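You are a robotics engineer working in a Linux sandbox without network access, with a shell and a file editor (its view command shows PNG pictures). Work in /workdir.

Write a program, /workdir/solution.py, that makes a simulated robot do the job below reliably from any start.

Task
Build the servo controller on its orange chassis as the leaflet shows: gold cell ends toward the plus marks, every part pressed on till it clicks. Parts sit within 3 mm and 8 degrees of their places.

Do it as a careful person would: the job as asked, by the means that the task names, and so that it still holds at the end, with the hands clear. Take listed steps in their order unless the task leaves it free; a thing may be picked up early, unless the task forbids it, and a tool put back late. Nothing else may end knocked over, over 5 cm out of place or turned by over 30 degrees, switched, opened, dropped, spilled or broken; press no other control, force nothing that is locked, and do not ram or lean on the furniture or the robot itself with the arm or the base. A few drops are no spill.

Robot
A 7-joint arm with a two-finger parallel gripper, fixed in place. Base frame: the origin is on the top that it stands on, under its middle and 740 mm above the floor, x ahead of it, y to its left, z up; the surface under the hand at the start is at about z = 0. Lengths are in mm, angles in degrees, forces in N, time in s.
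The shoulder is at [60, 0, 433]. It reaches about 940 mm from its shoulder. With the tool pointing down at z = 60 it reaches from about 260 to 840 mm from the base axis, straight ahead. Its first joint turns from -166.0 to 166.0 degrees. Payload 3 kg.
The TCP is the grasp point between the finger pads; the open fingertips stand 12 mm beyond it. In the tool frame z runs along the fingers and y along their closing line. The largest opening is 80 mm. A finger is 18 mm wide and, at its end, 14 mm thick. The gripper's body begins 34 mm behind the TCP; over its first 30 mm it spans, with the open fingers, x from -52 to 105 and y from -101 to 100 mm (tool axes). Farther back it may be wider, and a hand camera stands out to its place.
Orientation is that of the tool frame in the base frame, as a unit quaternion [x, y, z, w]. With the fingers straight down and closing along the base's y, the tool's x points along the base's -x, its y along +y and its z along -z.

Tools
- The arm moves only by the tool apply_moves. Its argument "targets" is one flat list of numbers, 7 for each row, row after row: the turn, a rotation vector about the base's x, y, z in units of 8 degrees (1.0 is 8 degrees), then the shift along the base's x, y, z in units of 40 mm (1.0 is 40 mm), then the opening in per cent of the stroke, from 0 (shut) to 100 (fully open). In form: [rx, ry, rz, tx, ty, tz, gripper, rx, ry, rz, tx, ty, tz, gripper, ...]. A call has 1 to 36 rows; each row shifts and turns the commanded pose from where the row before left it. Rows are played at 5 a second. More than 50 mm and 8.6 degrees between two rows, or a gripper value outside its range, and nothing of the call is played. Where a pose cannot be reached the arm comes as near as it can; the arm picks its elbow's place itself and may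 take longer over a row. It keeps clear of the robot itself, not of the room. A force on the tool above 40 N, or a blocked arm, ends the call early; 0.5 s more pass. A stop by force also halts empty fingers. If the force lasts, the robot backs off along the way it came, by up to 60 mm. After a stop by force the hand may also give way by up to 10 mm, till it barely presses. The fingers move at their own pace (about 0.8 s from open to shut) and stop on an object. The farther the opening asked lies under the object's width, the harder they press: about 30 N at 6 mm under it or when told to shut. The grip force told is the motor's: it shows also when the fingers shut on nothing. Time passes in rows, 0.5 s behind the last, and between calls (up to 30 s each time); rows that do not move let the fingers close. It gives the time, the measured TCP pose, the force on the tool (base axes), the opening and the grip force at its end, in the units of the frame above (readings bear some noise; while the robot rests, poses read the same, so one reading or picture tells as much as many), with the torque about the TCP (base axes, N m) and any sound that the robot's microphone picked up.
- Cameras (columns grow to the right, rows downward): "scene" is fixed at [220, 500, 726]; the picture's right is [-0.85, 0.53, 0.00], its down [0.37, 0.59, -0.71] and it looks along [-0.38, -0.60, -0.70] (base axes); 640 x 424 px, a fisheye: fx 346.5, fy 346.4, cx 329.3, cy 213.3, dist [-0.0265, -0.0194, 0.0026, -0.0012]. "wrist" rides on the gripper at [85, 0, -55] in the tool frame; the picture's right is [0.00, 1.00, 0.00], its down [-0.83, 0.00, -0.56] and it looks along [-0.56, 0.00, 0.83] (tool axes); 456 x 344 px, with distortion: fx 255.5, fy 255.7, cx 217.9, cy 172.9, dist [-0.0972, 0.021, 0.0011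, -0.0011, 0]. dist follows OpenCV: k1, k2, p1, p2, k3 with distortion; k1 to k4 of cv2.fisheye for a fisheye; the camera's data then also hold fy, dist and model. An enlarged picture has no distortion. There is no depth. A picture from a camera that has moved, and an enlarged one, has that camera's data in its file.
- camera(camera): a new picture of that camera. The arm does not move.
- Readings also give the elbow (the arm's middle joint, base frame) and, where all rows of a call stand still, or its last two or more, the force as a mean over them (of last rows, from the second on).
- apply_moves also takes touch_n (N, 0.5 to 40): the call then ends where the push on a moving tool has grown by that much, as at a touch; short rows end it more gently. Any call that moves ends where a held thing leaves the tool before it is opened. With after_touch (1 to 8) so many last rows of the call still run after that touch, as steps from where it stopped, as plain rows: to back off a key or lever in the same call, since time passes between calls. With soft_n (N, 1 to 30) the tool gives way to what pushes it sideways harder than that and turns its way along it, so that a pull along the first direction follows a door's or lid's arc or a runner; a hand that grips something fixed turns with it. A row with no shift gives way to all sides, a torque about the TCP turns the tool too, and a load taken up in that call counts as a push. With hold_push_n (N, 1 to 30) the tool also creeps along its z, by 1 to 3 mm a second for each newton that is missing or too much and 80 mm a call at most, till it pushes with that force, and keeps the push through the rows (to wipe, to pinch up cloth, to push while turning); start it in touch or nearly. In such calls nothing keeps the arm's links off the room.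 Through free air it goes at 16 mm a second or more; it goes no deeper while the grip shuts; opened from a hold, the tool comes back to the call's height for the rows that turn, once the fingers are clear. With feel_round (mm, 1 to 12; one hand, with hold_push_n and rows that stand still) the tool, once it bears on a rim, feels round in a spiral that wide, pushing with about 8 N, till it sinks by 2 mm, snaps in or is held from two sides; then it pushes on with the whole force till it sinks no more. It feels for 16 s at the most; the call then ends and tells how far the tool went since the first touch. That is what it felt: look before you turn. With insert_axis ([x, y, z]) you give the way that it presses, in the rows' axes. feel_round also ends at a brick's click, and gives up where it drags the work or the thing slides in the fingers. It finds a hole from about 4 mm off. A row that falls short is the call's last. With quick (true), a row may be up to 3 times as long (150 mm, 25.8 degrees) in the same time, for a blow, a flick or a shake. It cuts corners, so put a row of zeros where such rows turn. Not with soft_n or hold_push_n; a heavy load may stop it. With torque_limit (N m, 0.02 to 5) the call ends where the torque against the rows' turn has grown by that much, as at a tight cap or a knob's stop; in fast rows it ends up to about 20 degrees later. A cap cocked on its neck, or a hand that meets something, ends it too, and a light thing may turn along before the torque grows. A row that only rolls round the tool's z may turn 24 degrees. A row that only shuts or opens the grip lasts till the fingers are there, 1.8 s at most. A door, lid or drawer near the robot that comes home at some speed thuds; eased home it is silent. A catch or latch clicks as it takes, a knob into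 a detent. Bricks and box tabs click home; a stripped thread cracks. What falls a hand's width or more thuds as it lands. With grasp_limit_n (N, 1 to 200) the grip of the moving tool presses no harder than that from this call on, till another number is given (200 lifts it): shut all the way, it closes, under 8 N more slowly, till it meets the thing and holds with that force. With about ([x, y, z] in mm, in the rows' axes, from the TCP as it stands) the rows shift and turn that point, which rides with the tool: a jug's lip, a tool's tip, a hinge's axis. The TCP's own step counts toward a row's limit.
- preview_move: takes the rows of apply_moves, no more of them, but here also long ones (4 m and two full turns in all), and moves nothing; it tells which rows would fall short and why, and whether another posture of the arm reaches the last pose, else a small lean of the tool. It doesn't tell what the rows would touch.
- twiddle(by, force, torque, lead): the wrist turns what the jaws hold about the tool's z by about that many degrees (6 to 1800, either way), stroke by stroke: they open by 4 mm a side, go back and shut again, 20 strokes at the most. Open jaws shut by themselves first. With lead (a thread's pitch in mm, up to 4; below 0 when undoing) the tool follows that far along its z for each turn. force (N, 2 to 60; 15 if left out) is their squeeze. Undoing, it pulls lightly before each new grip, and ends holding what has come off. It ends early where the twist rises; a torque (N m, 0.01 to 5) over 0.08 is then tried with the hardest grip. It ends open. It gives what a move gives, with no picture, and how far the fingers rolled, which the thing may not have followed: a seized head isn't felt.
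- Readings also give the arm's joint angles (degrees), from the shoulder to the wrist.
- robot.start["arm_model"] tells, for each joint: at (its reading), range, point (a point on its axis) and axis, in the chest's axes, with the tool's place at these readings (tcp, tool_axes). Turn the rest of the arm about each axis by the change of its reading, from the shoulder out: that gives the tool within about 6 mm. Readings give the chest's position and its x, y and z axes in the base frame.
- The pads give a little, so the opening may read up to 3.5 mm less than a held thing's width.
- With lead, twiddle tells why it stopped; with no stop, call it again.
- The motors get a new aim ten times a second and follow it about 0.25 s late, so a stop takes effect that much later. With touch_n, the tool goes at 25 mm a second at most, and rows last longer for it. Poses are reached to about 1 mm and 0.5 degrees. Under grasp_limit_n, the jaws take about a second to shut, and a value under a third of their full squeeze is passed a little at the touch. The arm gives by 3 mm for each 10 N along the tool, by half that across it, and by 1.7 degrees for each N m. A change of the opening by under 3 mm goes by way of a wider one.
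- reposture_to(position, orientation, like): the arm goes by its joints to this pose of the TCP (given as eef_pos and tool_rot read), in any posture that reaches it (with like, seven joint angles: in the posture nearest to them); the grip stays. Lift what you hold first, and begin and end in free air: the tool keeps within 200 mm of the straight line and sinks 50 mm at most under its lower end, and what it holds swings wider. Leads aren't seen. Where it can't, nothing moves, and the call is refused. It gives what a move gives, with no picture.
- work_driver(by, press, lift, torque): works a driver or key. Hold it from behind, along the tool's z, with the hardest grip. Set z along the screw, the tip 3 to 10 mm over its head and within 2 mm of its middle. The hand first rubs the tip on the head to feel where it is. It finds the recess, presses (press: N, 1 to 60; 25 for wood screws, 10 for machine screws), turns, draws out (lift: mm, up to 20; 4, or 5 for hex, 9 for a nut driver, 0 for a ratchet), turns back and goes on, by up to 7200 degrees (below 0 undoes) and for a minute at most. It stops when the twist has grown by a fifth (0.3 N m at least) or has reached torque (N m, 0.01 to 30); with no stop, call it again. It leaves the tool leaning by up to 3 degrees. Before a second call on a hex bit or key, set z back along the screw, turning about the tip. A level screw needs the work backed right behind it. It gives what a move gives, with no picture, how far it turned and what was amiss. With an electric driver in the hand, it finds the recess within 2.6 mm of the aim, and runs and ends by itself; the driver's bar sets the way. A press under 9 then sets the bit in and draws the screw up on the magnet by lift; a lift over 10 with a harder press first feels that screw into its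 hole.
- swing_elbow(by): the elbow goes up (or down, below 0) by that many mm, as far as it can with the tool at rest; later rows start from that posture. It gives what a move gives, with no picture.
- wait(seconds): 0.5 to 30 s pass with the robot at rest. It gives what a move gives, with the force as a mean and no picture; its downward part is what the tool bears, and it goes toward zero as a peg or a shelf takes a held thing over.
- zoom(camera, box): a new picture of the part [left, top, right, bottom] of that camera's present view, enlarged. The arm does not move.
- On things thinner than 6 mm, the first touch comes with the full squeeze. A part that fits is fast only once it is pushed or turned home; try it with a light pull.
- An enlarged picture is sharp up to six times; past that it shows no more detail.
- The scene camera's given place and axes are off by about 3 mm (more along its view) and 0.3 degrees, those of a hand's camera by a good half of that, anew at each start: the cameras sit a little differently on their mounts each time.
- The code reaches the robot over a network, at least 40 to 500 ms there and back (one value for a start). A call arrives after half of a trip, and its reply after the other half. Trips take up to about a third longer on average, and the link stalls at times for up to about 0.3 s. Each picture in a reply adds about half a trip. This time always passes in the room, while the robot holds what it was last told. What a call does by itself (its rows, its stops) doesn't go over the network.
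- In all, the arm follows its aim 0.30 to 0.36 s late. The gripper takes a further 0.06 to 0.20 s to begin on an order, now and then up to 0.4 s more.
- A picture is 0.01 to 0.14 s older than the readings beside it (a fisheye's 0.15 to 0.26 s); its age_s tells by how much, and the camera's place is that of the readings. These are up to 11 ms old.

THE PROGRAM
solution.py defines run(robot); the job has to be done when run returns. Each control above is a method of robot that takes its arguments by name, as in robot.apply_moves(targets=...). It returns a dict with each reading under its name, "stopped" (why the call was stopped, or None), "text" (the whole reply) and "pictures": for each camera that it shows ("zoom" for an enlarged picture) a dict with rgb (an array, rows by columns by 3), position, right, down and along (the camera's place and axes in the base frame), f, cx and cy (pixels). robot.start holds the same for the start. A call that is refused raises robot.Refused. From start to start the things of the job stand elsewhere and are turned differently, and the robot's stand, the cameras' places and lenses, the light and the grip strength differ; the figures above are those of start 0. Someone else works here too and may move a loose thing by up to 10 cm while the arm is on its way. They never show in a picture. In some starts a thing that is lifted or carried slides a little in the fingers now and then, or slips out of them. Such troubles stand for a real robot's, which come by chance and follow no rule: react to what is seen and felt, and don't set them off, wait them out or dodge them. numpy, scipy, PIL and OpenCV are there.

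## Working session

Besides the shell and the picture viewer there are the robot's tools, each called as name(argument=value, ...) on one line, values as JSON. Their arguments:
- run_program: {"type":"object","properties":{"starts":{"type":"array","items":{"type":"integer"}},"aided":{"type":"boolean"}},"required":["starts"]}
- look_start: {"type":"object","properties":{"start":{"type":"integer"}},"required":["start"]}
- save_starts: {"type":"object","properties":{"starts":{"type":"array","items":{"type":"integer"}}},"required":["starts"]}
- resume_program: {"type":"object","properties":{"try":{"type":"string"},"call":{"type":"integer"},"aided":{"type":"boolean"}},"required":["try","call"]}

Start 0 reads:
t: 0.0
eef_pos: [482.2, -163.7, 328.7]
tool_rot: [0.0, 1.0, 0.0, 0.002]
wrist_force: [0.3, -0.4, -0.3]
ft_torque: [-0.01, 0.0, 0.0]
gripper_width: 79.8
grasp_force: 0.0
joint angles: [32.9, -12.8, -54.5, 143.7, -14.8, 44.6, -10.3]
elbow: [77.9, -70.8, 751.4]
chest position: [-0.2, -0.0, 432.9]
chest axes: [[1.0, 0.0004, 0.0], [-0.0004, 1.0, 0.0], [0.0, 0.0, 1.0]]
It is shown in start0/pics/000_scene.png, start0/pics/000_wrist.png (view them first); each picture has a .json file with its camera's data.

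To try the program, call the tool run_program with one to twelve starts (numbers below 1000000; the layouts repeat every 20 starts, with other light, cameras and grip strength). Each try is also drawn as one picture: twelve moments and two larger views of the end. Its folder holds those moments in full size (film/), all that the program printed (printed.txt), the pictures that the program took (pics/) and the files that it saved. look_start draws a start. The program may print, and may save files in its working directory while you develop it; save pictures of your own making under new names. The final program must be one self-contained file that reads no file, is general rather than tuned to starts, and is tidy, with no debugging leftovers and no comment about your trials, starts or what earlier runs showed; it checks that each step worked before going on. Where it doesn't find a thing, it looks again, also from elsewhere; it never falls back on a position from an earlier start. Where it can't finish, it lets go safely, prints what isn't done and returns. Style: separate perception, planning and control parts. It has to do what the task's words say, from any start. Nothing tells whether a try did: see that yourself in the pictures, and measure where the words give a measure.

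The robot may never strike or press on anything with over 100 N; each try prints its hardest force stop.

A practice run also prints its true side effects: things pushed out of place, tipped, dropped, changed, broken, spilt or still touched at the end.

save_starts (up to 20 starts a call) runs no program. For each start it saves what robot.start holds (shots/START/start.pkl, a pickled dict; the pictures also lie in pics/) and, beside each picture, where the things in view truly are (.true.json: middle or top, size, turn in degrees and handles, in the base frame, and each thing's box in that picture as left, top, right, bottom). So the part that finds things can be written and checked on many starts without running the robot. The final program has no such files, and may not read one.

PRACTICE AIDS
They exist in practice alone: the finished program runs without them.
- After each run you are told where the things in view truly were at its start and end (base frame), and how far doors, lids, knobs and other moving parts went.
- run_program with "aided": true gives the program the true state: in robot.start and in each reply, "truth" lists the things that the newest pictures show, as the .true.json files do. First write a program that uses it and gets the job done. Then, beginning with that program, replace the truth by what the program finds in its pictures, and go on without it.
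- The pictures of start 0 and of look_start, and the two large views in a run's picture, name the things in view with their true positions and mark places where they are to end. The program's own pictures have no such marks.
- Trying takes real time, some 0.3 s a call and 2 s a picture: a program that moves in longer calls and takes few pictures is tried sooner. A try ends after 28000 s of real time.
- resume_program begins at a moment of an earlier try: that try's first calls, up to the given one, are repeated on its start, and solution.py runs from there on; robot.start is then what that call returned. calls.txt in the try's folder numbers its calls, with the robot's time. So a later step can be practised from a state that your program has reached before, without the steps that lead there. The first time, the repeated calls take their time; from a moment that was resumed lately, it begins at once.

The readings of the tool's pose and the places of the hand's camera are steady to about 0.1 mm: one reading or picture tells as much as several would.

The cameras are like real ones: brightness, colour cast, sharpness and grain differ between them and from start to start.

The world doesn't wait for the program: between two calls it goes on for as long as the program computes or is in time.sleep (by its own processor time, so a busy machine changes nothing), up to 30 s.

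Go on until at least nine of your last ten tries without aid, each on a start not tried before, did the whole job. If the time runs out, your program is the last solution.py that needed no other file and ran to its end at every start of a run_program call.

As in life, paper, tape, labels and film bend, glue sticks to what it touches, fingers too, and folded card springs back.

```bash
cd /workdir; ls -laR . | head -50; cat start0/pics/*.json; nproc; free -g
```

```text
.:
total 16
drwxr-xr-x  4 agent agent 4096 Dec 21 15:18 .
drwxr-xr-x 22 root  root  4096 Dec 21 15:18 ..
drwxr-xr-x  2 agent agent 4096 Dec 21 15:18 pics
drwxr-xr-x  3 agent agent 4096 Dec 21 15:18 start0

./pics:
total 8
drwxr-xr-x 2 agent agent 4096 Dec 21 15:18 .
drwxr-xr-x 4 agent agent 4096 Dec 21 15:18 ..

./start0:
total 12
drwxr-xr-x 3 agent agent 4096 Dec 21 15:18 .
drwxr-xr-x 4 agent agent 4096 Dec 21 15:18 ..
drwxr-xr-x 2 agent agent 4096 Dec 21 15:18 pics

./start0/pics:
total 584
drwxr-xr-x 2 agent agent   4096 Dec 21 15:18 .
drwxr-xr-x 3 agent agent   4096 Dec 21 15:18 ..
-rw-r--r-- 1 agent agent    273 Jan  1  1970 000_scene.json
-rw-r--r-- 1 agent agent 362738 Jan  1  1970 000_scene.png
-rw-r--r-- 1 agent agent    270 Jan  1  1970 000_wrist.json
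-rw-r--r-- 1 agent agent 215996 Jan  1  1970 000_wrist.png
{"position": [220.0, 500.0, 726.0], "right": [-0.8465, 0.5324, 0.0], "down": [0.3727, 0.5925, -0.7142], "along": [-0.3803, -0.6046, -0.6999], "f": 346.5, "cx": 329.3, "cy": 213.3, "fy": 346.4, "dist": [-0.0265, -0.0194, 0.0026, -0.0012], "model": "fisheye", "age_s": 0.159}{"position": [397.6, -163.6, 382.7], "right": [0.0001, 1.0, 0.0004], "down": [0.8249, -0.0004, 0.5653], "along": [0.5653, 0.0003, -0.8249], "f": 255.5, "cx": 217.9, "cy": 172.9, "fy": 255.7, "dist": [-0.0972, 0.021, 0.0011, -0.0011, 0], "model": "radial", "age_s": 0.03}2
               total        used        free      shared  buff/cache   available
Mem:               3           0           3           0           0           3
Swap:              0           0           0
```

View /workdir/start0/pics/000_scene.png

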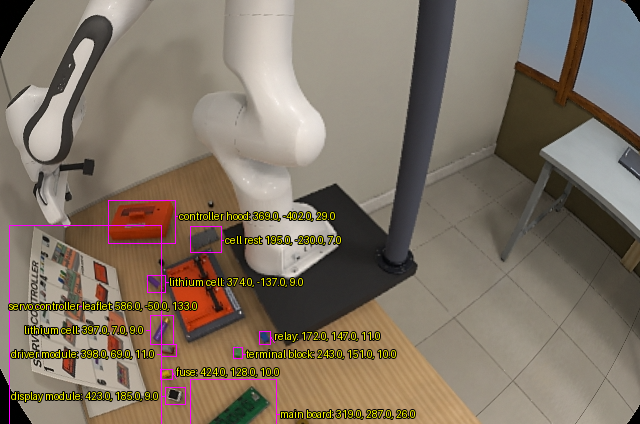

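View /workdir/start0/pics/000_wrist.png

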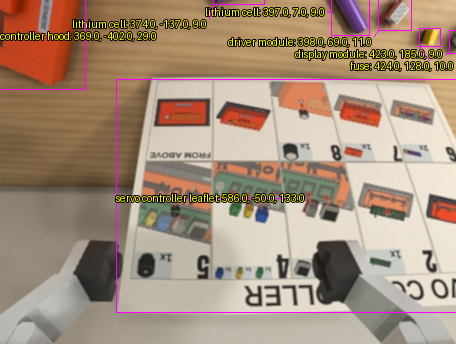

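save_starts(starts=[0,1,2,3,4,5,6,7,8,9,10,11,12,13,14,15,16,17,18,19])

```text
shots/0: start.pkl, pics/000_scene.true.json, pics/000_wrist.true.json
shots/1: start.pkl, pics/000_scene.true.json, pics/000_wrist.true.json
shots/2: start.pkl, pics/000_scene.true.json, pics/000_wrist.true.json
shots/3: start.pkl, pics/000_scene.true.json, pics/000_wrist.true.json
shots/4: start.pkl, pics/000_scene.true.json, pics/000_wrist.true.json
shots/5: start.pkl, pics/000_scene.true.json, pics/000_wrist.true.json
shots/6: start.pkl, pics/000_scene.true.json, pics/000_wrist.true.json
shots/7: start.pkl, pics/000_scene.true.json, pics/000_wrist.true.json
shots/8: start.pkl, pics/000_scene.true.json, pics/000_wrist.true.json
shots/9: start.pkl, pics/000_scene.true.json, pics/000_wrist.true.json
shots/10: start.pkl, pics/000_scene.true.json, pics/000_wrist.true.json
shots/11: start.pkl, pics/000_scene.true.json, pics/000_wrist.true.json
shots/12: start.pkl, pics/000_scene.true.json, pics/000_wrist.true.json
shots/13: start.pkl, pics/000_scene.true.json, pics/000_wrist.true.json
shots/14: start.pkl, pics/000_scene.true.json, pics/000_wrist.true.json
shots/15: start.pkl, pics/000_scene.true.json, pics/000_wrist.true.json
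shots/16: start.pkl, pics/000_scene.true.json, pics/000_wrist.true.json
shots/17: start.pkl, pics/000_scene.true.json, pics/000_wrist.true.json
shots/18: start.pkl, pics/000_scene.true.json, pics/000_wrist.true.json
shots/19: start.pkl, pics/000_scene.true.json, pics/000_wrist.true.json
```

look_start(start=1)

```text
t: 0.0
eef_pos: [478.5, 80.9, 273.3]
tool_rot: [0.0, 1.0, 0.0, 0.0]
wrist_force: [-0.6, 0.3, -0.4]
ft_torque: [0.05, 0.0, 0.02]
gripper_width: 80.0
grasp_force: 0.0
joint angles: [7.7, -4.6, 3.3, 151.0, 0.5, 33.6, 10.6]
elbow: [116.1, 12.8, 755.2]
chest position: [-0.1, -0.2, 432.8]
chest axes: [[1.0, 0.0, 0.0], [0.0, 1.0, 0.0], [0.0, 0.0, 1.0]]
pictures: runs/002_start1/pics/000_scene.png, runs/002_start1/pics/000_wrist.png
```

```bash
cd /workdir; ls -R shots/0 runs; cat shots/0/pics/000_scene.true.json; echo; cat shots/0/pics/000_wrist.true.json; python3 -c "
import pickle
d=pickle.load(open('shots/0/start.pkl','rb'))
for k,v in d.items():
    if k!='pictures': print(k,v)
    else:
        for c,p in v.items(): print(c,{a:(b if a!='rgb' else b.shape) for a,b in p.items()})
"; python3 --version; python3 -c "import cv2,scipy,numpy;print(cv2.__version__,scipy.__version__,numpy.__version__)"; pip list 2>/dev/null
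```

```text
runs:
002_start1

runs/002_start1:
pics

runs/002_start1/pics:
000_scene.json
000_scene.png
000_wrist.json
000_wrist.png

shots/0:
pics
start.pkl

shots/0/pics:
000_scene.json
000_scene.png
000_scene.true.json
000_wrist.json
000_wrist.png
000_wrist.true.json
{"time_s": 0.0, "things": [{"name": "main board", "centre": [319.0, 287.0, 26.0], "size": [160.0, 56.0, 52.0], "yaw": -163.0, "tilt": 0, "foot_top_z": [0.0, 52.0], "box": [190, 379, 276, 457]}, {"name": "display module", "centre": [423.0, 185.0, 9.0], "size": [26.0, 30.0, 18.0], "yaw": 52.0, "tilt": 0, "foot_top_z": [0.0, 18.0], "box": [165, 387, 185, 404]}, {"name": "driver module", "centre": [398.0, 69.0, 11.0], "size": [20.0, 32.0, 21.0], "yaw": -120.0, "tilt": 0, "foot_top_z": [0.0, 21.0], "box": [161, 344, 176, 356]}, {"name": "relay", "centre": [172.0, 147.0, 11.0], "size": [15.0, 19.0, 22.0], "yaw": -2.0, "tilt": 0, "foot_top_z": [0.0, 22.0], "box": [259, 331, 270, 344]}, {"name": "fuse", "centre": [424.0, 128.0, 10.0], "size": [9.0, 20.0, 20.0], "yaw": 91.0, "tilt": 0, "foot_top_z": [0.0, 20.0], "box": [160, 369, 172, 379]}, {"name": "terminal block", "centre": [243.0, 151.0, 10.0], "size": [13.0, 22.0, 20.0], "yaw": 152.0, "tilt": 0, "foot_top_z": [0.0, 20.0], "box": [233, 347, 242, 358]}, {"name": "lithium cell", "centre": [397.0, 7.0, 9.0], "size": [65.0, 18.0, 18.0], "yaw": -137.0, "tilt": 0, "foot_top_z": [0.0, 18.0], "box": [150, 315, 173, 344]}, {"name": "lithium cell", "centre": [374.0, -137.0, 9.0], "size": [65.0, 18.0, 18.0], "yaw": 117.0, "tilt": 0, "foot_top_z": [0.0, 18.0], "box": [147, 275, 165, 292]}, {"name": "controller hood", "centre": [369.0, -402.0, 29.0], "size": [204.0, 124.0, 58.0], "yaw": 153.0, "tilt": 0, "foot_top_z": [0.0, 58.0], "box": [108, 200, 175, 243]}, {"name": "servo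 controller leaflet", "centre": [586.0, -50.0, 133.0], "size": [420.0, 193.0, 265.0], "yaw": -90.0, "tilt": 0, "foot_top_z": [0.0, 265.0], "box": [9, 225, 161, 442]}, {"name": "cell rest", "centre": [195.0, -230.0, 7.0], "size": [56.0, 84.0, 14.0], "yaw": -90.0, "tilt": 0, "foot_top_z": [0.0, 14.0], "box": [190, 226, 221, 252]}]}
{"time_s": 0.0, "things": [{"name": "main board", "centre": [319.0, 287.0, 26.0], "size": [160.0, 56.0, 52.0], "yaw": -163.0, "tilt": 0, "foot_top_z": [0.0, 52.0]}, {"name": "display module", "centre": [423.0, 185.0, 9.0], "size": [26.0, 30.0, 18.0], "yaw": 52.0, "tilt": 0, "foot_top_z": [0.0, 18.0], "box": [449, 30, 461, 53]}, {"name": "driver module", "centre": [398.0, 69.0, 11.0], "size": [20.0, 32.0, 21.0], "yaw": -120.0, "tilt": 0, "foot_top_z": [0.0, 21.0], "box": [378, -5, 411, 30]}, {"name": "relay", "centre": [172.0, 147.0, 11.0], "size": [15.0, 19.0, 22.0], "yaw": -2.0, "tilt": 0, "foot_top_z": [0.0, 22.0]}, {"name": "fuse", "centre": [424.0, 128.0, 10.0], "size": [9.0, 20.0, 20.0], "yaw": 91.0, "tilt": 0, "foot_top_z": [0.0, 20.0], "box": [419, 28, 440, 46]}, {"name": "terminal block", "centre": [243.0, 151.0, 10.0], "size": [13.0, 22.0, 20.0], "yaw": 152.0, "tilt": 0, "foot_top_z": [0.0, 20.0]}, {"name": "lithium cell", "centre": [397.0, 7.0, 9.0], "size": [65.0, 18.0, 18.0], "yaw": -137.0, "tilt": 0, "foot_top_z": [0.0, 18.0], "box": [331, -18, 369, 35]}, {"name": "lithium cell", "centre": [374.0, -137.0, 9.0], "size": [65.0, 18.0, 18.0], "yaw": 117.0, "tilt": 0, "foot_top_z": [0.0, 18.0], "box": [213, -21, 264, 4]}, {"name": "controller hood", "centre": [369.0, -402.0, 29.0], "size": [204.0, 124.0, 58.0], "yaw": 153.0, "tilt": 0, "foot_top_z": [0.0, 58.0], "box": [-29, -17, 85, 89]}, {"name": "servo controller leaflet", "centre": [586.0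, -50.0, 133.0], "size": [420.0, 193.0, 265.0], "yaw": -90.0, "tilt": 0, "foot_top_z": [0.0, 265.0], "box": [116, 79, 463, 312]}, {"name": "cell rest", "centre": [195.0, -230.0, 7.0], "size": [56.0, 84.0, 14.0], "yaw": -90.0, "tilt": 0, "foot_top_z": [0.0, 14.0]}]}stopped None
text t: 0.0
eef_pos: [482.2, -163.7, 328.7]
tool_rot: [0.0, 1.0, 0.0, 0.002]
wrist_force: [0.3, -0.4, -0.3]
ft_torque: [-0.01, 0.0, 0.0]
gripper_width: 79.8
grasp_force: 0.0
joint angles: [32.9, -12.8, -54.5, 143.7, -14.8, 44.6, -10.3]
elbow: [77.9, -70.8, 751.4]
chest position: [-0.2, -0.0, 432.9]
chest axes: [[1.0, 0.0004, 0.0], [-0.0004, 1.0, 0.0], [0.0, 0.0, 1.0]]
t 0.0
eef_pos [482.2, -163.7, 328.7]
tool_rot [0.0, 1.0, 0.0, 0.002]
wrist_force [0.3, -0.4, -0.3]
ft_torque [-0.01, 0.0, 0.0]
gripper_width 79.8
grasp_force 0.0
joint angles [32.9, -12.8, -54.5, 143.7, -14.8, 44.6, -10.3]
elbow [77.9, -70.8, 751.4]
chest position [-0.2, -0.0, 432.9]
chest axes [[1.0, 0.0004, 0.0], [-0.0004, 1.0, 0.0], [0.0, 0.0, 1.0]]
scene {'position': array([220., 500., 726.]), 'right': array([-0.8465,  0.5324,  0.    ]), 'down': array([ 0.3727,  0.5925, -0.7142]), 'along': array([-0.3803, -0.6046, -0.6999]), 'f': 346.5, 'cx': 329.3, 'cy': 213.3, 'fy': 346.4, 'dist': array([-0.0265, -0.0194,  0.0026, -0.0012]), 'model': 'fisheye', 'age_s': 0.159, 'rgb': (424, 640, 3)}
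wrist {'position': array([ 397.6, -163.6,  382.7]), 'right': array([1.e-04, 1.e+00, 4.e-04]), 'down': array([ 8.249e-01, -4.000e-04,  5.653e-01]), 'along': array([ 5.653e-01,  3.000e-04, -8.249e-01]), 'f': 255.5, 'cx': 217.9, 'cy': 172.9, 'fy': 255.7, 'dist': array([-0.0972,  0.021 ,  0.0011, -0.0011,  0.    ]), 'model': 'radial', 'age_s': 0.03, 'rgb': (344, 456, 3)}
arm_model {'at': [32.85, -12.8, -54.48, 143.71, -14.8, 44.58, -10.33], 'range': [[-164.0, 164.0], [-99.0, 99.0], [-164.0, 164.0], [6.0, 174.0], [-164.0, 164.0], [-33.0, 179.0], [-209.0, 119.0]], 'point': [[60.0, 0.0, 0.0], [60.0, 0.0, 0.0], [1.2, -38.0, 308.2], [76.9, -69.0, 318.8], [394.9, -148.3, 102.4], [394.9, -148.3, 102.4], [481.9, -164.1, -4.3]], 'axis': [[0.0, 0.0, 1.0], [-0.5425, 0.8401, 0.0], [-0.1861, -0.1201, 0.9752], [0.3516, 0.9186, 0.1803], [0.693, -0.1259, -0.7099], [0.1791, 0.9838, 0.0003], [0.0034, -0.0003, -1.0]], 'slides': [False, False, False, False, False, False, False], 'tcp': [482.2, -164.1, -104.3], 'tool_axes': [[-1.0, -0.0002, -0.0034], [-0.0002, 1.0, -0.0003], [0.0034, -0.0003, -1.0]]}
Python 3.13.15
4.12.0 1.16.1 2.3.5
```

View /workdir/runs/002_start1/pics/000_scene.png

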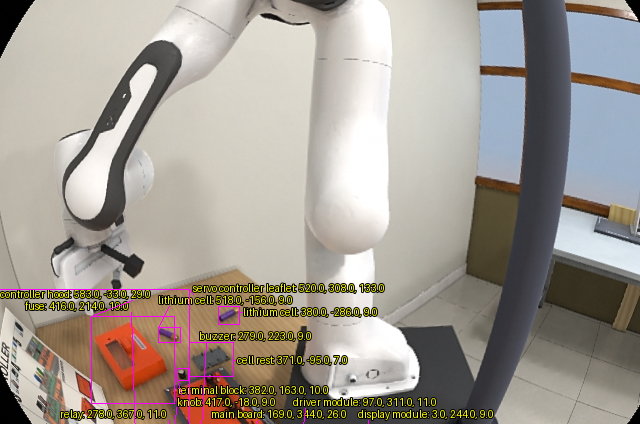

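View /workdir/runs/002_start1/pics/000_wrist.png

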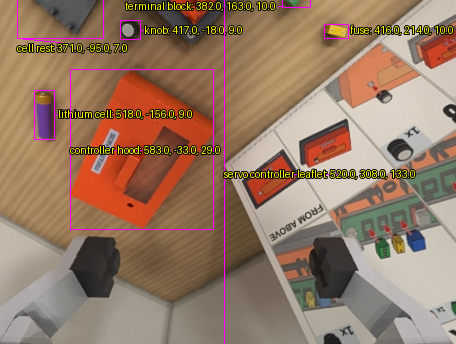

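```bash
cd /workdir; python3 -c "
import json,pickle,numpy as np
for s in range(20):
    d=pickle.load(open(f'shots/{s}/start.pkl','rb'))
    print('=====',s,d['eef_pos'],d['tool_rot'],d['pictures']['scene']['position'],d['pictures']['scene']['along'],d['pictures']['scene']['f'],d['pictures']['scene']['model'],d['pictures']['scene']['rgb'].shape, d['pictures']['wrist']['f'],d['pictures']['wrist']['rgb'].shape,d['chest position'], d['arm_model']['point'][0])
    t=json.load(open(f'shots/{s}/pics/000_scene.true.json'))
    if s<4 or True:
      print('  '+'; '.join(f\"{x['name'].split()[-1][:5]} {x['centre'][0]:.0f},{x['centre'][1]:.0f} y{x['yaw']:.0f}\"+(f' t{x[\"tilt\"]}' if x['tilt'] else '') for x in t['things']))
"
python3 - <<'E'
import json,collections
S=collections.defaultdict(set)
for s in range(20):
    t=json.load(open(f'/workdir/shots/{s}/pics/000_scene.true.json'))
    for x in t['things']: S[x['name']].add((tuple(x['size']),tuple(x['foot_top_z']),tuple(sorted(x.keys()))))
for k,v in S.items(): print(k,v)
E
```

```text
===== 0 [482.2, -163.7, 328.7] [0.0, 1.0, 0.0, 0.002] [220. 500. 726.] [-0.3803 -0.6046 -0.6999] 346.5 fisheye (424, 640, 3) 255.5 (344, 456, 3) [-0.2, -0.0, 432.9] [60.0, 0.0, 0.0]
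  board 319,287 y-163; modul 423,185 y52; modul 398,69 y-120; relay 172,147 y-2; fuse 424,128 y91; block 243,151 y152; cell 397,7 y-137; cell 374,-137 y117; hood 369,-402 y153; leafl 586,-50 y-90; rest 195,-230 y-90
===== 1 [478.5, 80.9, 273.3] [0.0, 1.0, 0.0, 0.0] [ 50.  500.  566.1] [ 0.0498 -0.9521 -0.3016] 346.5 fisheye (424, 640, 3) 255.5 (344, 456, 3) [-0.1, -0.2, 432.8] [60.0, 0.0, 0.0]
  board 169,344 y-50; modul 3,244 y-16; modul 97,311 y47; relay 278,367 y76; fuse 416,214 y-9; block 382,163 y54; buzze 279,223 y18; cell 518,-156 y163; cell 380,-286 y-124; hood 583,-33 y-34; knob 417,-18 y145; leafl 520,308 y-45; rest 371,-95 y-45
===== 2 [476.1, -92.6, 266.3] [0.0, 1.0, 0.0, 0.0] [ 220. -500.  566.] [ 0.2428  0.6313 -0.7366] 346.5 fisheye (424, 640, 3) 255.5 (344, 456, 3) [0.1, -0.2, 432.9] [60.0, 0.0, 0.0]
  board 416,228 y-88; modul 407,-95 y-50; modul 365,110 y-164; relay 174,218 y125; fuse 416,32 y-106; block 257,125 y-77; cell 289,-206 y-83; cell 143,-351 y71; hood 379,-408 y-120; knob 371,-171 y-163; leafl 596,-77 y-90; rest 195,-230 y-90
===== 3 [431.3, -146.8, 335.6] [0.0, 1.0, 0.0, 0.0] [  50. -650.  566.] [-0.0839  0.7102 -0.699 ] 346.5 fisheye (424, 640, 3) 255.5 (344, 456, 3) [0.1, 0.1, 433.0] [60.0, 0.0, 0.0]
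  board 395,-149 y38; modul 273,50 y-63; modul 381,1 y-71; relay 324,-93 y-143; block 383,60 y-40; buzze 110,-335 y100; cell 170,-419 y-115; cell 254,-264 y-129; hood 30,-521 y9; knob 8,-350 y-146; leafl 431,-406 y-136; servo 504,105 y51; count 594,78 y-135; nut 435,152 y-135
===== 4 [491.2, -88.6, 283.2] [0.0, 1.0, 0.0, 0.0] [400.  500.  566.1] [-0.6909 -0.3135 -0.6515] 346.5 fisheye (424, 640, 3) 255.5 (344, 456, 3) [0.0, 0.0, 433.1] [60.0, 0.0, 0.0]
  board 399,218 y83; modul 267,389 y118; modul 279,262 y41; relay 407,107 y21; fuse 249,217 y117; block 408,-14 y-34; buzze 140,270 y61; cell 195,-284 y91; cell 452,-180 y-122; hood 344,-194 y-92; knob 153,-248 y151; leafl 597,45 y-90; rest 195,-130 y-90
===== 5 [524.3, 43.4, 265.4] [0.0, 1.0, 0.0, 0.0] [220. 500. 566.] [ 0.6193 -0.701  -0.3536] 346.5 fisheye (424, 640, 3) 255.5 (344, 456, 3) [0.0, -0.2, 433.2] [60.0, 0.0, 0.0]
  board 438,452 y-20; modul 360,217 y171; modul 280,365 y-160; relay 176,409 y-68; fuse 316,317 y115; block 437,215 y91; buzze 148,327 y-115; cell 429,36 y-153; hood 329,-241 y14; knob 371,93 y-108; leafl 595,161 y-91; rest 195,-30 y-90
===== 6 [379.6, 342.0, 339.7] [-0.001, 1.0, 0.0, 0.0] [ 50. 650. 566.] [ 0.0397 -0.6385 -0.7686] 346.5 fisheye (424, 640, 3) 255.5 (344, 456, 3) [-0.0, 0.1, 433.0] [60.0, 0.0, 0.0]
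  board 431,469 y-74; modul 216,441 y162; modul 323,461 y90; relay 329,399 y-95; fuse 257,617 y91; block 364,129 y161; buzze 234,543 y86; cell 240,-15 y25; cell 390,296 y-69; hood 383,-44 y-78; leafl 595,306 y-90
===== 7 [428.3, -141.9, 282.4] [0.0, 1.0, 0.0, 0.0] [220.  500.  726.1] [-0.167  -0.1963 -0.9662] 346.5 fisheye (424, 640, 3) 255.5 (344, 456, 3) [-0.1, 0.1, 433.1] [60.0, 0.0, 0.0]
  board 215,298 y31; modul 161,90 y-137; modul 266,132 y168; relay 372,271 y-107; fuse 235,94 y-57; block 296,223 y132; cell 590,-61 y165; cell 350,-133 y150; hood 597,-267 y153; knob 507,38 y-23; rest 338,-154 y-30
===== 8 [487.8, 274.8, 260.1] [0.0, 1.0, 0.0, 0.0] [220. 650. 726.] [-0.4045 -0.3519 -0.8441] 346.5 fisheye (424, 640, 3) 255.5 (344, 456, 3) [0.0, 0.0, 432.9] [60.0, 0.0, 0.0]
  board 400,363 y-99; modul 368,211 y99; modul 248,417 y-125; relay 90,366 y-115; fuse 526,439 y-12; block 413,240 y88; cell 283,-28 y-82; cell 188,-141 y74; hood 428,-140 y172; knob 442,34 y-48; leafl 587,171 y-92; servo 282,580 y96; count 365,625 y-90
===== 9 [402.0, -271.6, 292.7] [0.0, 1.0, 0.0, 0.0] [400. 500. 726.] [ 0.0618 -0.0481 -0.9969] 346.5 fisheye (424, 640, 3) 255.5 (344, 456, 3) [-0.1, -0.2, 433.0] [60.0, 0.0, 0.0]
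  board 593,6 y-141; modul 313,199 y-154; modul 535,123 y77; relay 474,-162 y158; fuse 387,16 y125; block 466,-37 y-8; buzze 288,124 y138; cell 40,-256 y49; cell 366,-217 y16; hood 175,-302 y-136; knob 288,-339 y23; leafl 535,-310 y-136; rest 117,-159 y-135
===== 10 [417.9, -149.0, 274.2] [0.0, 1.0, 0.0, 0.0] [ 50. 500. 566.] [ 0.8155 -0.5507 -0.1779] 346.5 fisheye (424, 640, 3) 255.5 (344, 456, 3) [0.1, 0.0, 433.0] [60.0, 0.0, 0.0]
  board 214,331 y165; modul 424,202 y-79; modul 365,-16 y-76; relay 344,231 y-50; fuse 237,196 y-13; block 405,47 y-168; buzze 433,90 y89; cell 408,-81 y171; hood 373,-251 y63; knob 199,-242 y147; leafl 586,50 y-90; rest 195,-130 y-90
===== 11 [502.4, 174.2, 313.5] [0.0, 1.0, 0.0, 0.0] [ 220.  -500.   566.1] [-0.1887  0.6616 -0.7257] 346.5 fisheye (424, 640, 3) 255.5 (344, 456, 3) [-0.1, 0.0, 433.0] [60.0, 0.0, 0.0]
  board 412,-173 y59; modul 695,46 y14; modul 394,220 y-88; relay 321,222 y20; fuse 569,1 y75; block 478,134 y6; buzze 507,94 y105; cell 98,-255 y118; cell 281,-145 y-129; hood 209,-363 y-142; knob 175,-219 y-160; nut 612,329 y-135; servo 680,281 y51; pin 658,382 y-135; stand 658,382 y-135; servo 723,330 y-129
===== 12 [364.2, -366.3, 349.6] [0.0, 1.0, 0.0, 0.0] [400.  500.  726.1] [ 0.5263 -0.6239 -0.5777] 346.5 fisheye (424, 640, 3) 255.5 (344, 456, 3) [-0.1, 0.1, 433.0] [60.0, 0.0, 0.0]
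  board 628,77 y152; modul 349,164 y-82; modul 284,65 y-29; relay 490,-66 y170; fuse 449,-6 y-55; block 542,-76 y-158; buzze 441,56 y161; hood 146,-420 y110; knob -5,-294 y99; leafl 520,-308 y-135
===== 13 [243.8, 419.4, 310.1] [0.0, 1.0, 0.0, 0.0] [ 50.  500.  566.1] [-0.1968 -0.7258 -0.6592] 346.5 fisheye (424, 640, 3) 255.5 (344, 456, 3) [0.1, 0.1, 432.9] [60.0, 0.0, 0.0]
  board 410,362 y-105; modul 313,414 y41; modul 361,180 y172; relay 231,325 y-140; fuse 40,319 y98; block 117,302 y-169; buzze 289,465 y53; cell 450,81 y-104; cell 397,112 y-87; hood 356,-136 y-96; knob 243,-106 y39; servo 282,580 y96; nut 200,565 y-90; pin 195,635 y-90; stand 195,635 y-90; servo 278,645 y-84
===== 14 [423.9, -198.0, 327.0] [0.0, 1.0, 0.0, 0.0] [ 50. 500. 566.] [ 0.5332 -0.0259 -0.8456] 346.5 fisheye (424, 640, 3) 255.5 (344, 456, 3) [-0.0, -0.1, 432.9] [60.0, 0.0, 0.0]
  board 341,471 y94; modul 170,320 y102; modul 447,138 y62; relay 338,347 y29; fuse 430,192 y-81; block 290,288 y7; buzze 373,276 y-168; cell 313,-231 y90; cell 472,-177 y-41; hood 365,-33 y-175; knob 337,-163 y-5; rest 195,-30 y-90
===== 15 [356.9, -356.5, 263.4] [0.0, 1.0, 0.0, 0.0] [ 220. -500.  566.] [ 0.3962  0.2166 -0.8922] 346.5 fisheye (424, 640, 3) 255.5 (344, 456, 3) [0.1, -0.0, 433.0] [60.0, 0.0, 0.0]
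  board 370,119 y67; modul 387,-33 y-67; modul 232,161 y-45; relay 168,11 y24; fuse 433,-234 y-85; block 287,26 y-12; buzze 396,-106 y-52; cell 351,-313 y40; cell 99,-240 y90; hood 360,-516 y20; knob 157,-462 y7; leafl 589,-159 y-90; rest 75,-240 y-90
===== 16 [462.7, 146.9, 295.8] [0.0, 1.0, 0.0, 0.0] [400. 500. 566.] [-0.3931 -0.63   -0.6698] 346.5 fisheye (424, 640, 3) 255.5 (344, 456, 3) [-0.1, -0.0, 433.0] [60.0, 0.0, 0.0]
  board 403,366 y3; modul 321,232 y143; modul 417,91 y-164; relay 113,259 y79; fuse 209,182 y-165; block 440,186 y-1; buzze 291,302 y-6; cell 204,-114 y-89; cell 344,-125 y-9; hood 378,-319 y-120; leafl 587,84 y-92
===== 17 [303.6, 434.0, 334.1] [-0.001, 1.0, 0.0, 0.0] [ 50. 500. 566.] [ 0.1304 -0.614  -0.7785] 346.5 fisheye (424, 640, 3) 255.5 (344, 456, 3) [0.1, -0.0, 433.0] [60.0, 0.0, 0.0]
  board 437,540 y90; modul 365,274 y-13; modul 289,482 y-12; relay 369,517 y5; fuse 402,137 y49; block 401,382 y-150; buzze 425,333 y-50; cell 277,92 y-167; cell 396,179 y5; hood 457,-90 y-104; knob 323,31 y16; servo 282,680 y96; nut 200,665 y-90; leafl 586,250 y-90; pin 195,735 y-90; count 365,725 y-90
===== 18 [385.2, -222.5, 311.2] [0.0, 1.0, 0.0, 0.0] [220. 650. 566.] [ 0.4572 -0.7861 -0.4159] 346.5 fisheye (424, 640, 3) 255.5 (344, 456, 3) [-0.1, -0.0, 433.0] [60.0, 0.0, 0.0]
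  board 677,233 y-143; modul 447,277 y-33; modul 443,417 y49; relay 500,43 y34; fuse 436,214 y52; block 418,-75 y113; buzze 560,113 y4; cell 193,-1 y-142; cell 282,-81 y-158; hood 214,-286 y-69; knob 373,-125 y-88; leafl 592,-176 y-133; rest 208,-20 y-142
===== 19 [485.6, 278.5, 258.1] [0.0, 1.0, 0.0, 0.0] [400. 650. 566.] [-0.4297 -0.8717 -0.2353] 346.5 fisheye (424, 640, 3) 255.5 (344, 456, 3) [-0.0, -0.1, 433.1] [60.0, 0.0, 0.0]Traceback (most recent call last):
  File "<string>", line 8, in <module>
    print('  '+'; '.join(f"{x['name'].split()[-1][:5]} {x['centre'][0]:.0f},{x['centre'][1]:.0f} y{x['yaw']:.0f}"+(f' t{x["tilt"]}' if x['tilt'] else '') for x in t['things']))
               ~~~~~~~~~^^^^^^^^^^^^^^^^^^^^^^^^^^^^^^^^^^^^^^^^^^^^^^^^^^^^^^^^^^^^^^^^^^^^^^^^^^^^^^^^^^^^^^^^^^^^^^^^^^^^^^^^^^^^^^^^^^^^^^^^^^^^^^^^^^^^^^^^^^^^^^^^^^^^^^^
  File "<string>", line 8, in <genexpr>
    print('  '+'; '.join(f"{x['name'].split()[-1][:5]} {x['centre'][0]:.0f},{x['centre'][1]:.0f} y{x['yaw']:.0f}"+(f' t{x["tilt"]}' if x['tilt'] else '') for x in t['things']))
                                                                                                   ~^^^^^^^
KeyError: 'yaw'
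Traceback (most recent call last):
  File "<stdin>", line 5, in <module>
KeyError: 'size'
```

```bash
cd /workdir; python3 -c "
import pickle,numpy as np,cv2
ims=[]
for s in range(20):
    d=pickle.load(open(f'shots/{s}/start.pkl','rb'))
    im=cv2.resize(d['pictures']['scene']['rgb'][:,:,::-1],(480,318),interpolation=cv2.INTER_AREA).copy()
    cv2.putText(im,str(s),(20,40),0,1,(0,0,255),2)
    ims.append(im)
cv2.imwrite('m_scene.png',np.vstack([np.hstack(ims[i*4:i*4+4]) for i in range(5)]))
"
```

```text
(no output)
```

View /workdir/m_scene.png

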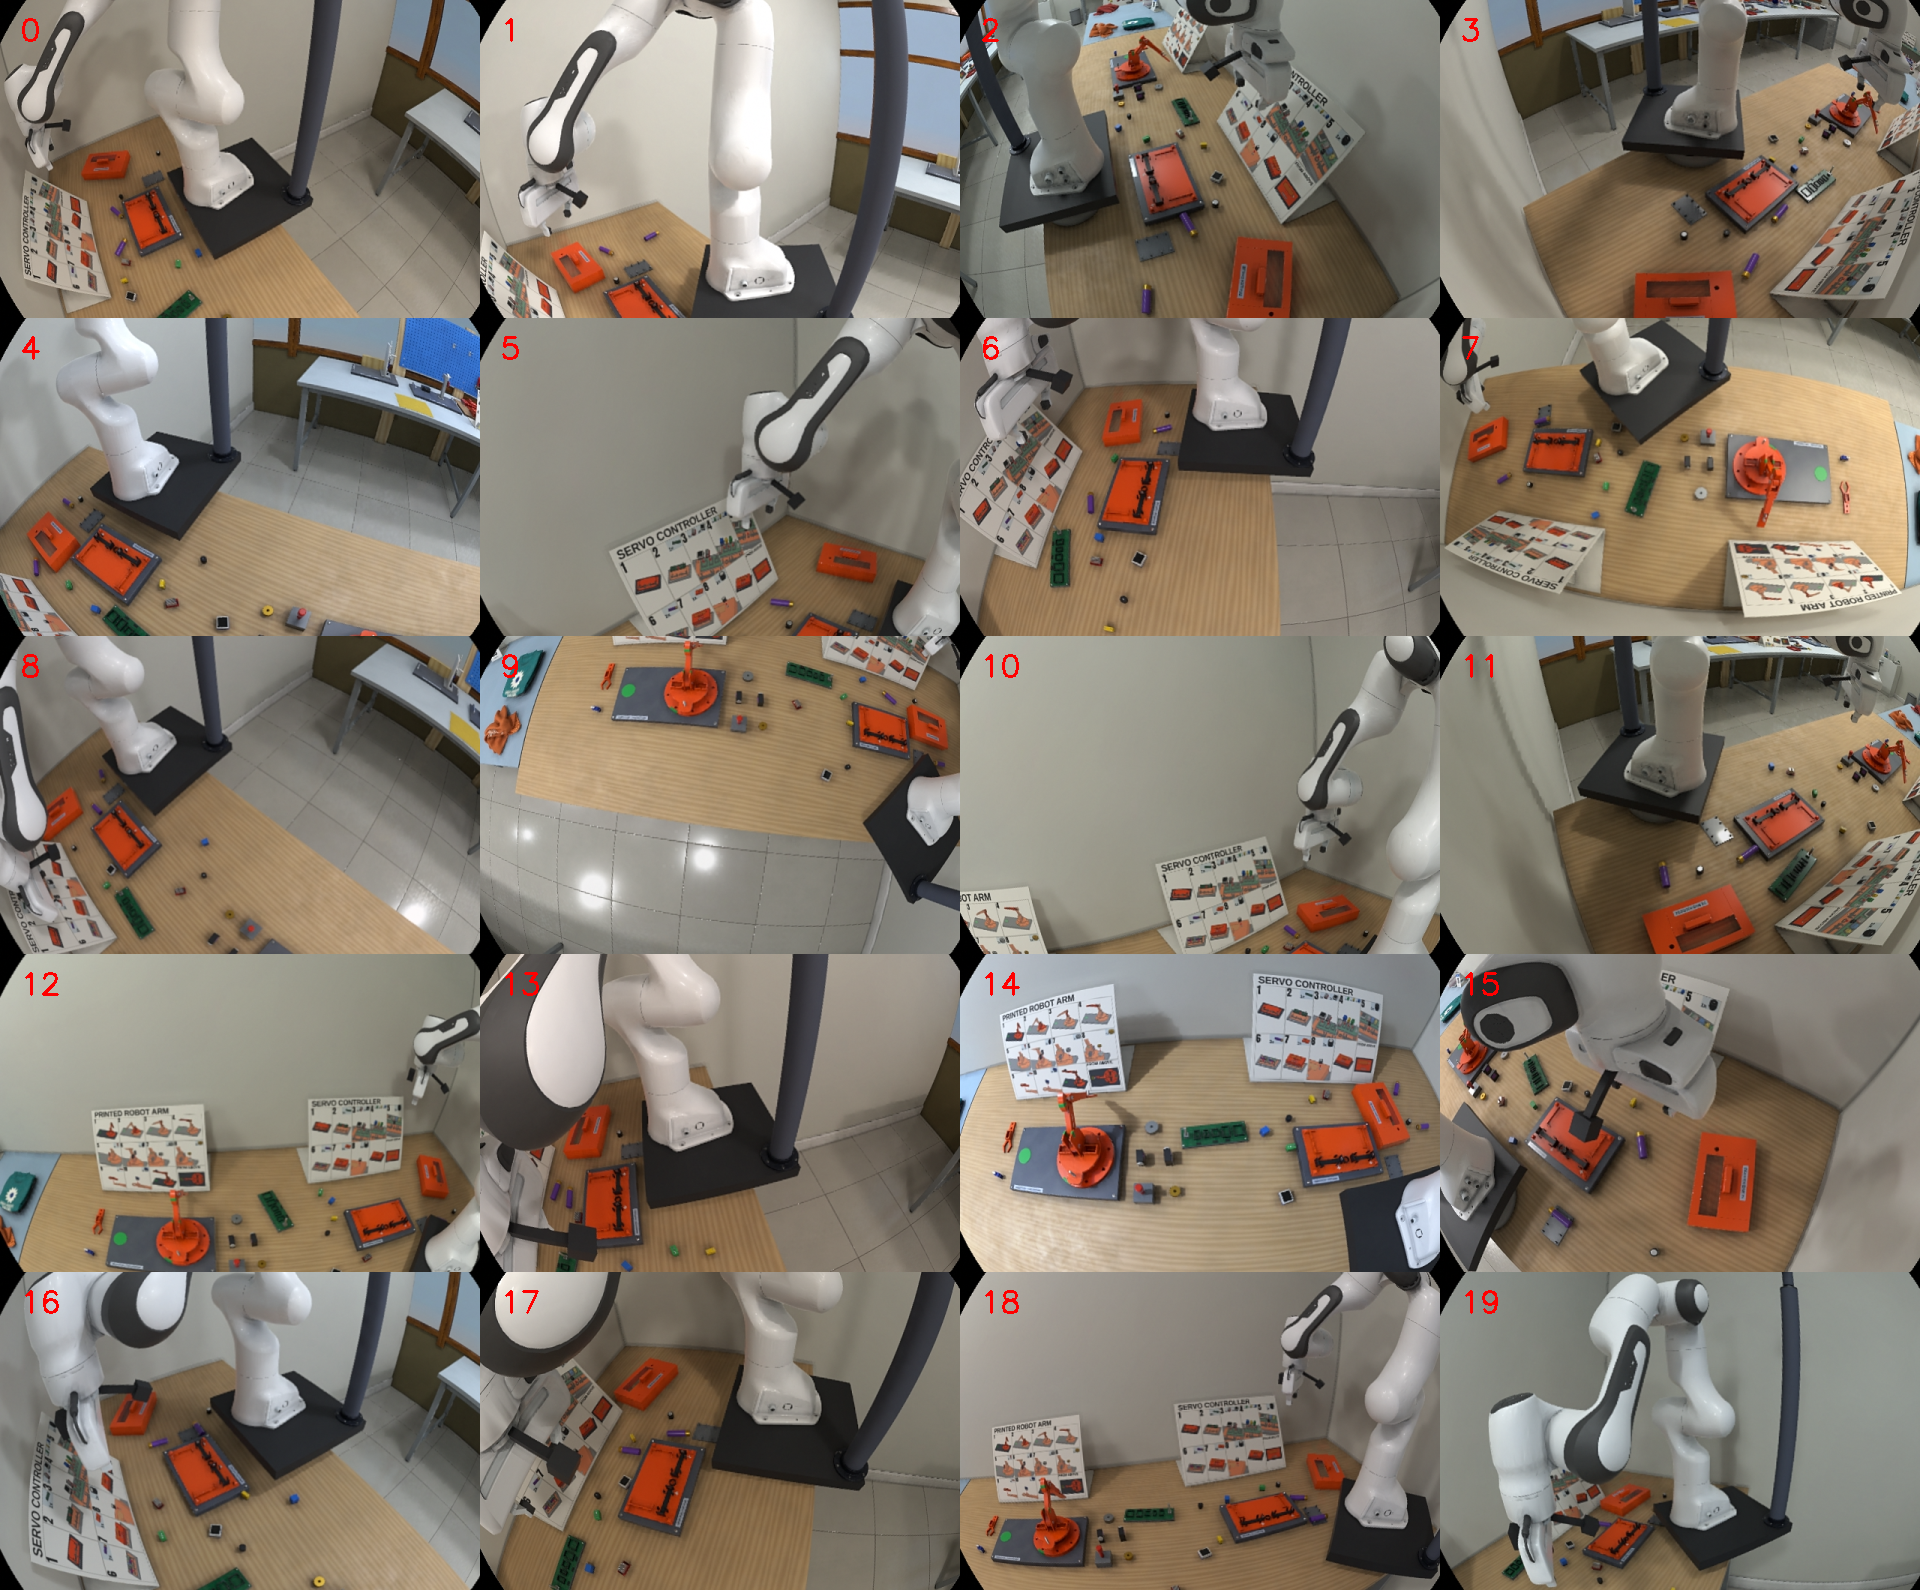

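```bash
cd /workdir; python3 - <<'E'
import json,collections
S=collections.defaultdict(set)
for s in range(20):
    t=json.load(open(f'/workdir/shots/{s}/pics/000_scene.true.json'))
    for x in t['things']:
        if 'size' not in x: print(s,x); continue
        S[x['name']].add((tuple(x['size']),tuple(x['foot_top_z']),x['tilt']))
        if set(x)-{'name','centre','size','yaw','tilt','foot_top_z','box'}: print(s,x)
    if set(t)-{'time_s','things'}: print(t.keys())
for k,v in S.items(): print(k,v)
E
```

```text
19 {'name': 'lower arm link', 'centre': [786.0, 331.0, 132.0], 'moves': 'turns', 'axis': [0.71, 0.71, 0.0], 'pivot': [757.0, 360.0, 84.0], 'now': 25.0, 'shut_open': [-20.0, 40.0], 'box': [30, 464, 62, 502]}
main board {((160.0, 56.0, 52.0), (0.0, 52.0), 0)}
display module {((26.0, 30.0, 18.0), (0.0, 18.0), 0)}
driver module {((20.0, 32.0, 21.0), (0.0, 21.0), 0)}
relay {((15.0, 19.0, 22.0), (0.0, 22.0), 0)}
fuse {((9.0, 20.0, 20.0), (0.0, 20.0), 0)}
terminal block {((13.0, 22.0, 20.0), (0.0, 20.0), 0)}
lithium cell {((65.0, 18.0, 18.0), (4.0, 22.0), 0), ((65.0, 18.0, 18.0), (0.0, 18.0), 0)}
controller hood {((204.0, 124.0, 58.0), (0.0, 58.0), 0)}
servo controller leaflet {((420.0, 193.0, 265.0), (0.0, 265.0), 0)}
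cell rest {((56.0, 84.0, 14.0), (0.0, 14.0), 0)}
buzzer {((16.0, 16.0, 19.0), (0.0, 19.0), 0)}
knob {((18.0, 18.0, 17.0), (0.0, 17.0), 0)}
joint servo {((16.0, 34.0, 32.0), (0.0, 32.0), 0)}
counterweight {((34.0, 34.0, 14.0), (0.0, 14.0), 0)}
thumb nut {((25.0, 25.0, 14.0), (0.0, 14.0), 0)}
index pin {((16.0, 16.0, 58.0), (4.0, 62.0), 0)}
pin stand {((44.0, 44.0, 22.0), (0.0, 22.0), 0)}
```

```bash
mkdir -p /workdir/dev && cd /workdir && cat > dev/base.py <<'E'
import numpy as np, cv2, pickle, time
from scipy.spatial.transform import Rotation as Rot

def down(yaw=0.0, pitch=0.0):
    """tool pointing down; yaw 0: closing along y, camera on the -x side. pitch>0 leans the fingers ahead"""
    return Rot.from_euler('z', yaw, degrees=True) * Rot.from_euler('y', -pitch, degrees=True) * Rot.from_quat([0, 1, 0, 0])

class Arm:
    def __init__(s, robot):
        s.r = robot; s.last = robot.start
        s.p = np.array(robot.start['eef_pos'], float); s.R = Rot.from_quat(robot.start['tool_rot']); s.g = 100.0
    def rows(s, p, R, g, step, turn):
        d = np.array(p, float) - s.p; w = (R * s.R.inv()).as_rotvec(degrees=True)
        n = int(max(1, np.ceil(np.linalg.norm(d) / step), np.ceil(np.linalg.norm(w) / turn)))
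        return [list(w / n / 8) + list(d / n / 40) + [g]] * n
    def go(s, p=None, R=None, g=None, step=45, turn=8, still=0, **kw):
        p = s.p if p is None else np.array(p, float); R = s.R if R is None else R; g = s.g if g is None else g
        rows = s.rows(p, R, g, step, turn) + [[0] * 6 + [g]] * still
        for i in range(0, len(rows), 36):
            s.last = s.r.apply_moves(targets=[float(v) for r in rows[i:i + 36] for v in r], **kw)
            if s.last['stopped']: break
        s.g = g
        if s.last['stopped']:
            s.p = np.array(s.last['eef_pos'], float); s.R = Rot.from_quat(s.last['tool_rot'])
        else: s.p, s.R = p, R
        return s.last
E
cat dev/base.py > solution.py; cat >> solution.py <<'E'
def run(robot):
    a=Arm(robot)
    print(robot.start.keys())
    print(robot.start.get('truth'))
    r=a.go([400,-50,340],down(0,22))
    print(r['text']); print(r.keys(), r['pictures'].keys())
    r=robot.camera(camera='wrist'); print(r['text'])
    for box in ([100,60,340,240],):
        r=robot.zoom(camera='wrist',box=box); print(r['text'],{k:(v if k!='rgb' else v.shape) for k,v in r['pictures']['zoom'].items()})
    r=a.go([330,-30,250],down(0,-20)); print(r['text'])
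    r=robot.camera(camera='wrist'); print(r['text'])
E
```

```text
(no output)
```

run_program(starts=[0], aided=true)

```text
start 0: the program ran to its end; ended at 4 s after 5 calls; force stops 0; side effects: none; picture: runs/003_start0/film.png
truly, at the start (base frame, mm): main board middle [319.0, 287.0, 26.0], turned -163.0 degrees; display module middle [423.0, 185.0, 9.0], turned 52.0 degrees; driver module middle [398.0, 69.0, 11.0], turned -120.0 degrees; relay middle [172.0, 147.0, 11.0], turned -2.0 degrees; fuse middle [424.0, 128.0, 10.0], turned 91.0 degrees; terminal block middle [243.0, 151.0, 10.0], turned 152.0 degrees; lithium cell middle [397.0, 7.0, 9.0], turned -137.0 degrees; lithium cell middle [374.0, -137.0, 9.0], turned 117.0 degrees; controller hood middle [369.0, -402.0, 29.0], turned 153.0 degrees; servo controller leaflet middle [586.0, -50.0, 133.0], turned -90.0 degrees; cell rest middle [195.0, -230.0, 7.0], turned -90.0 degrees
truly, at the end (base frame, mm): main board middle [319.0, 287.0, 26.0], turned -163.0 degrees; display module middle [423.0, 185.0, 9.0], turned 52.0 degrees; driver module middle [398.0, 69.0, 11.0], turned -120.0 degrees; relay middle [172.0, 147.0, 11.0], turned -2.0 degrees; fuse middle [424.0, 128.0, 10.0], turned 91.0 degrees; terminal block middle [243.0, 151.0, 10.0], turned 152.0 degrees; buzzer middle [340.0, -200.0, 9.0], turned -177.0 degrees; lithium cell middle [397.0, 7.0, 9.0], turned -137.0 degrees; lithium cell middle [374.0, -137.0, 9.0], turned 117.0 degrees; controller hood middle [369.0, -402.0, 29.0], turned 153.0 degrees; servo controller leaflet middle [586.0, -50.0, 133.0], turned -90.0 degrees; cell rest middle [195.0, -230.0, 7.0], turned -90.0 degrees
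centre': [172.0, 147.0, 11.0], 'size': [15.0, 19.0, 22.0], 'yaw': -2.0, 'tilt': 0, 'foot_top_z': [0.0, 22.0]}, {'name': 'fuse', 'centre': [424.0, 128.0, 10.0], 'size': [9.0, 20.0, 20.0], 'yaw': 91.0, 'tilt': 0, 'foot_top_z': [0.0, 20.0]}, {'name': 'terminal block', 'centre': [243.0, 151.0, 10.0], 'size': [13.0, 22.0, 20.0], 'yaw': 152.0, 'tilt': 0, 'foot_top_z': [0.0, 20.0]}, {'name': 'lithium cell', 'centre': [397.0, 7.0, 9.0], 'size': [65.0, 18.0, 18.0], 'yaw': -137.0, 'tilt': 0, 'foot_top_z': [0.0, 18.0]}, {'name': 'lithium cell', 'centre': [374.0, -137.0, 9.0], 'size': [65.0, 18.0, 18.0], 'yaw': 117.0, 'tilt': 0, 'foot_top_z': [0.0, 18.0]}, {'name': 'controller hood', 'centre': [369.0, -402.0, 29.0], 'size': [204.0, 124.0, 58.0], 'yaw': 153.0, 'tilt': 0, 'foot_top_z': [0.0, 58.0]}, {'name': 'servo controller leaflet', 'centre': [586.0, -50.0, 133.0], 'size': [420.0, 193.0, 265.0], 'yaw': -90.0, 'tilt': 0, 'foot_top_z': [0.0, 265.0]}, {'name': 'cell rest', 'centre': [195.0, -230.0, 7.0], 'size': [56.0, 84.0, 14.0], 'yaw': -90.0, 'tilt': 0, 'foot_top_z': [0.0, 14.0]}]
t: 1.5
eef_pos: [400.8, -50.2, 339.9]
tool_rot: [-0.001, 0.982, -0.002, 0.19]
wrist_force: [-0.1, -0.3, 1.1]
ft_torque: [0.04, -0.02, 0.0]
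gripper_width: 79.8
grasp_force: 0.1
joint angles: [17.5, -43.5, -39.8, 173.7, -46.1, 27.5, 20.1]
elbow: [-86.1, -102.1, 706.2]
joints allow a turn about the tool's z of: [100.0, -140.0]
chest position: [-0.2, -0.0, 432.9]
chest axes: [[1.0, 0.0, 0.0], [0.0, 1.0, 0.0], [0.0, 0.0, 1.0]]
dict_keys(['stopped', 'text', 't', 'eef_pos', 'tool_rot', 'wrist_force', 'ft_torque', 'gripper_width', 'grasp_force', 'joint angles', 'elbow', "joints allow a turn about the tool's z of", 'chest position', 'chest axes', 'truth', 'pictures']) dict_keys([])
taken
1.82 times; it has an f, cx and cy of its own {'position': array([302. , -50. , 358.9]), 'right': array([-1.4e-03,  1.0e+00, -1.0e-04]), 'down': array([0.5595, 0.0009, 0.8289]), 'along': array([ 0.8289,  0.0011, -0.5595]), 'f': 465.6, 'cx': 223.2, 'cy': 218.0, 'age_s': 0.043, 'rgb': (347, 456, 3)}
t: 3.7
eef_pos: [330.3, -30.5, 250.1]
tool_rot: [0.0, 0.985, 0.0, -0.171]
wrist_force: [0.3, -0.6, -1.6]
ft_torque: [-0.02, 0.0, 0.02]
gripper_width: 79.8
grasp_force: 0.1
joint angles: [36.7, -23.0, -47.1, 164.5, -22.8, 54.5, 12.0]
elbow: [38.4, -91.8, 744.5]
joints allow a turn about the tool's z of: [120.0, -250.0]
chest position: [-0.2, -0.0, 432.9]
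chest axes: [[1.0, 0.0, 0.0], [0.0, 1.0, 0.0], [0.0, 0.0, 1.0]]
taken
```

```bash
cd /workdir; ls -R runs/003_start0 | head -50; cat runs/003_start0/calls.txt
```

```text
runs/003_start0:
calls.txt
film
film.png
pics
printed.txt
solution.py

runs/003_start0/film:
00_0s.png
01_0s.png
02_0s.png
03_0s.png
04_0s.png
05_0s.png
06_4s.png
07_4s.png
08_4s.png
09_4s.png
10_4s.png
11_4s.png

runs/003_start0/pics:
000_scene.json
000_scene.png
000_wrist.json
000_wrist.png
002_wrist.json
002_wrist.png
003_zoom.json
003_zoom.png
005_wrist.json
005_wrist.png
1 1.5 s apply_moves
2 1.6 s camera
3 1.7 s zoom
4 3.7 s apply_moves
5 3.8 s camera
```

View /workdir/runs/003_start0/pics/002_wrist.png

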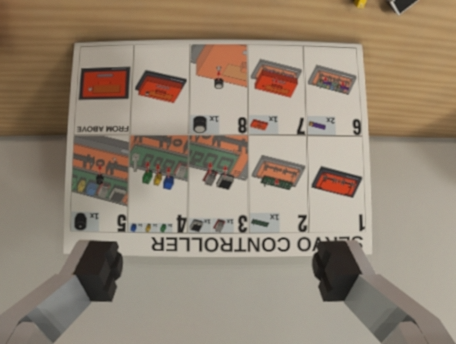

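View /workdir/runs/003_start0/pics/005_wrist.png

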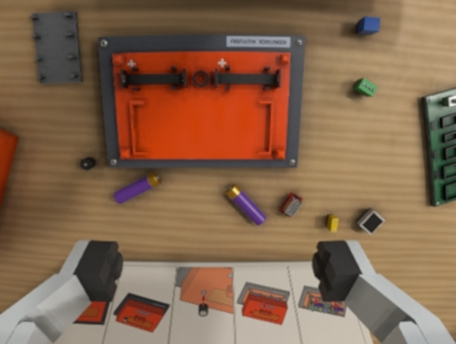

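```bash
cd /workdir; cat dev/base.py > solution.py; cat >> solution.py <<'E'
def run(robot):
    a=Arm(robot)
    r=a.go([400,-50,340],down(0,22))
    cs=[(338,185),(281,185),(219,185),(159,185),(99,185),(334,90),(277,90),(219,90),(160,90),(104,90)]
    ims=[]
    for c in cs:
        col=[]
        for dy in (-22,26):
            r=robot.zoom(camera='wrist',box=[c[0]-34,c[1]+dy-26,c[0]+34,c[1]+dy+26])
        
    r=a.go([300,-30,200],down(0,-30)); print(r['text'])
    r=robot.camera(camera='wrist'); print(r['text'])
E
```

```text
(no output)
```

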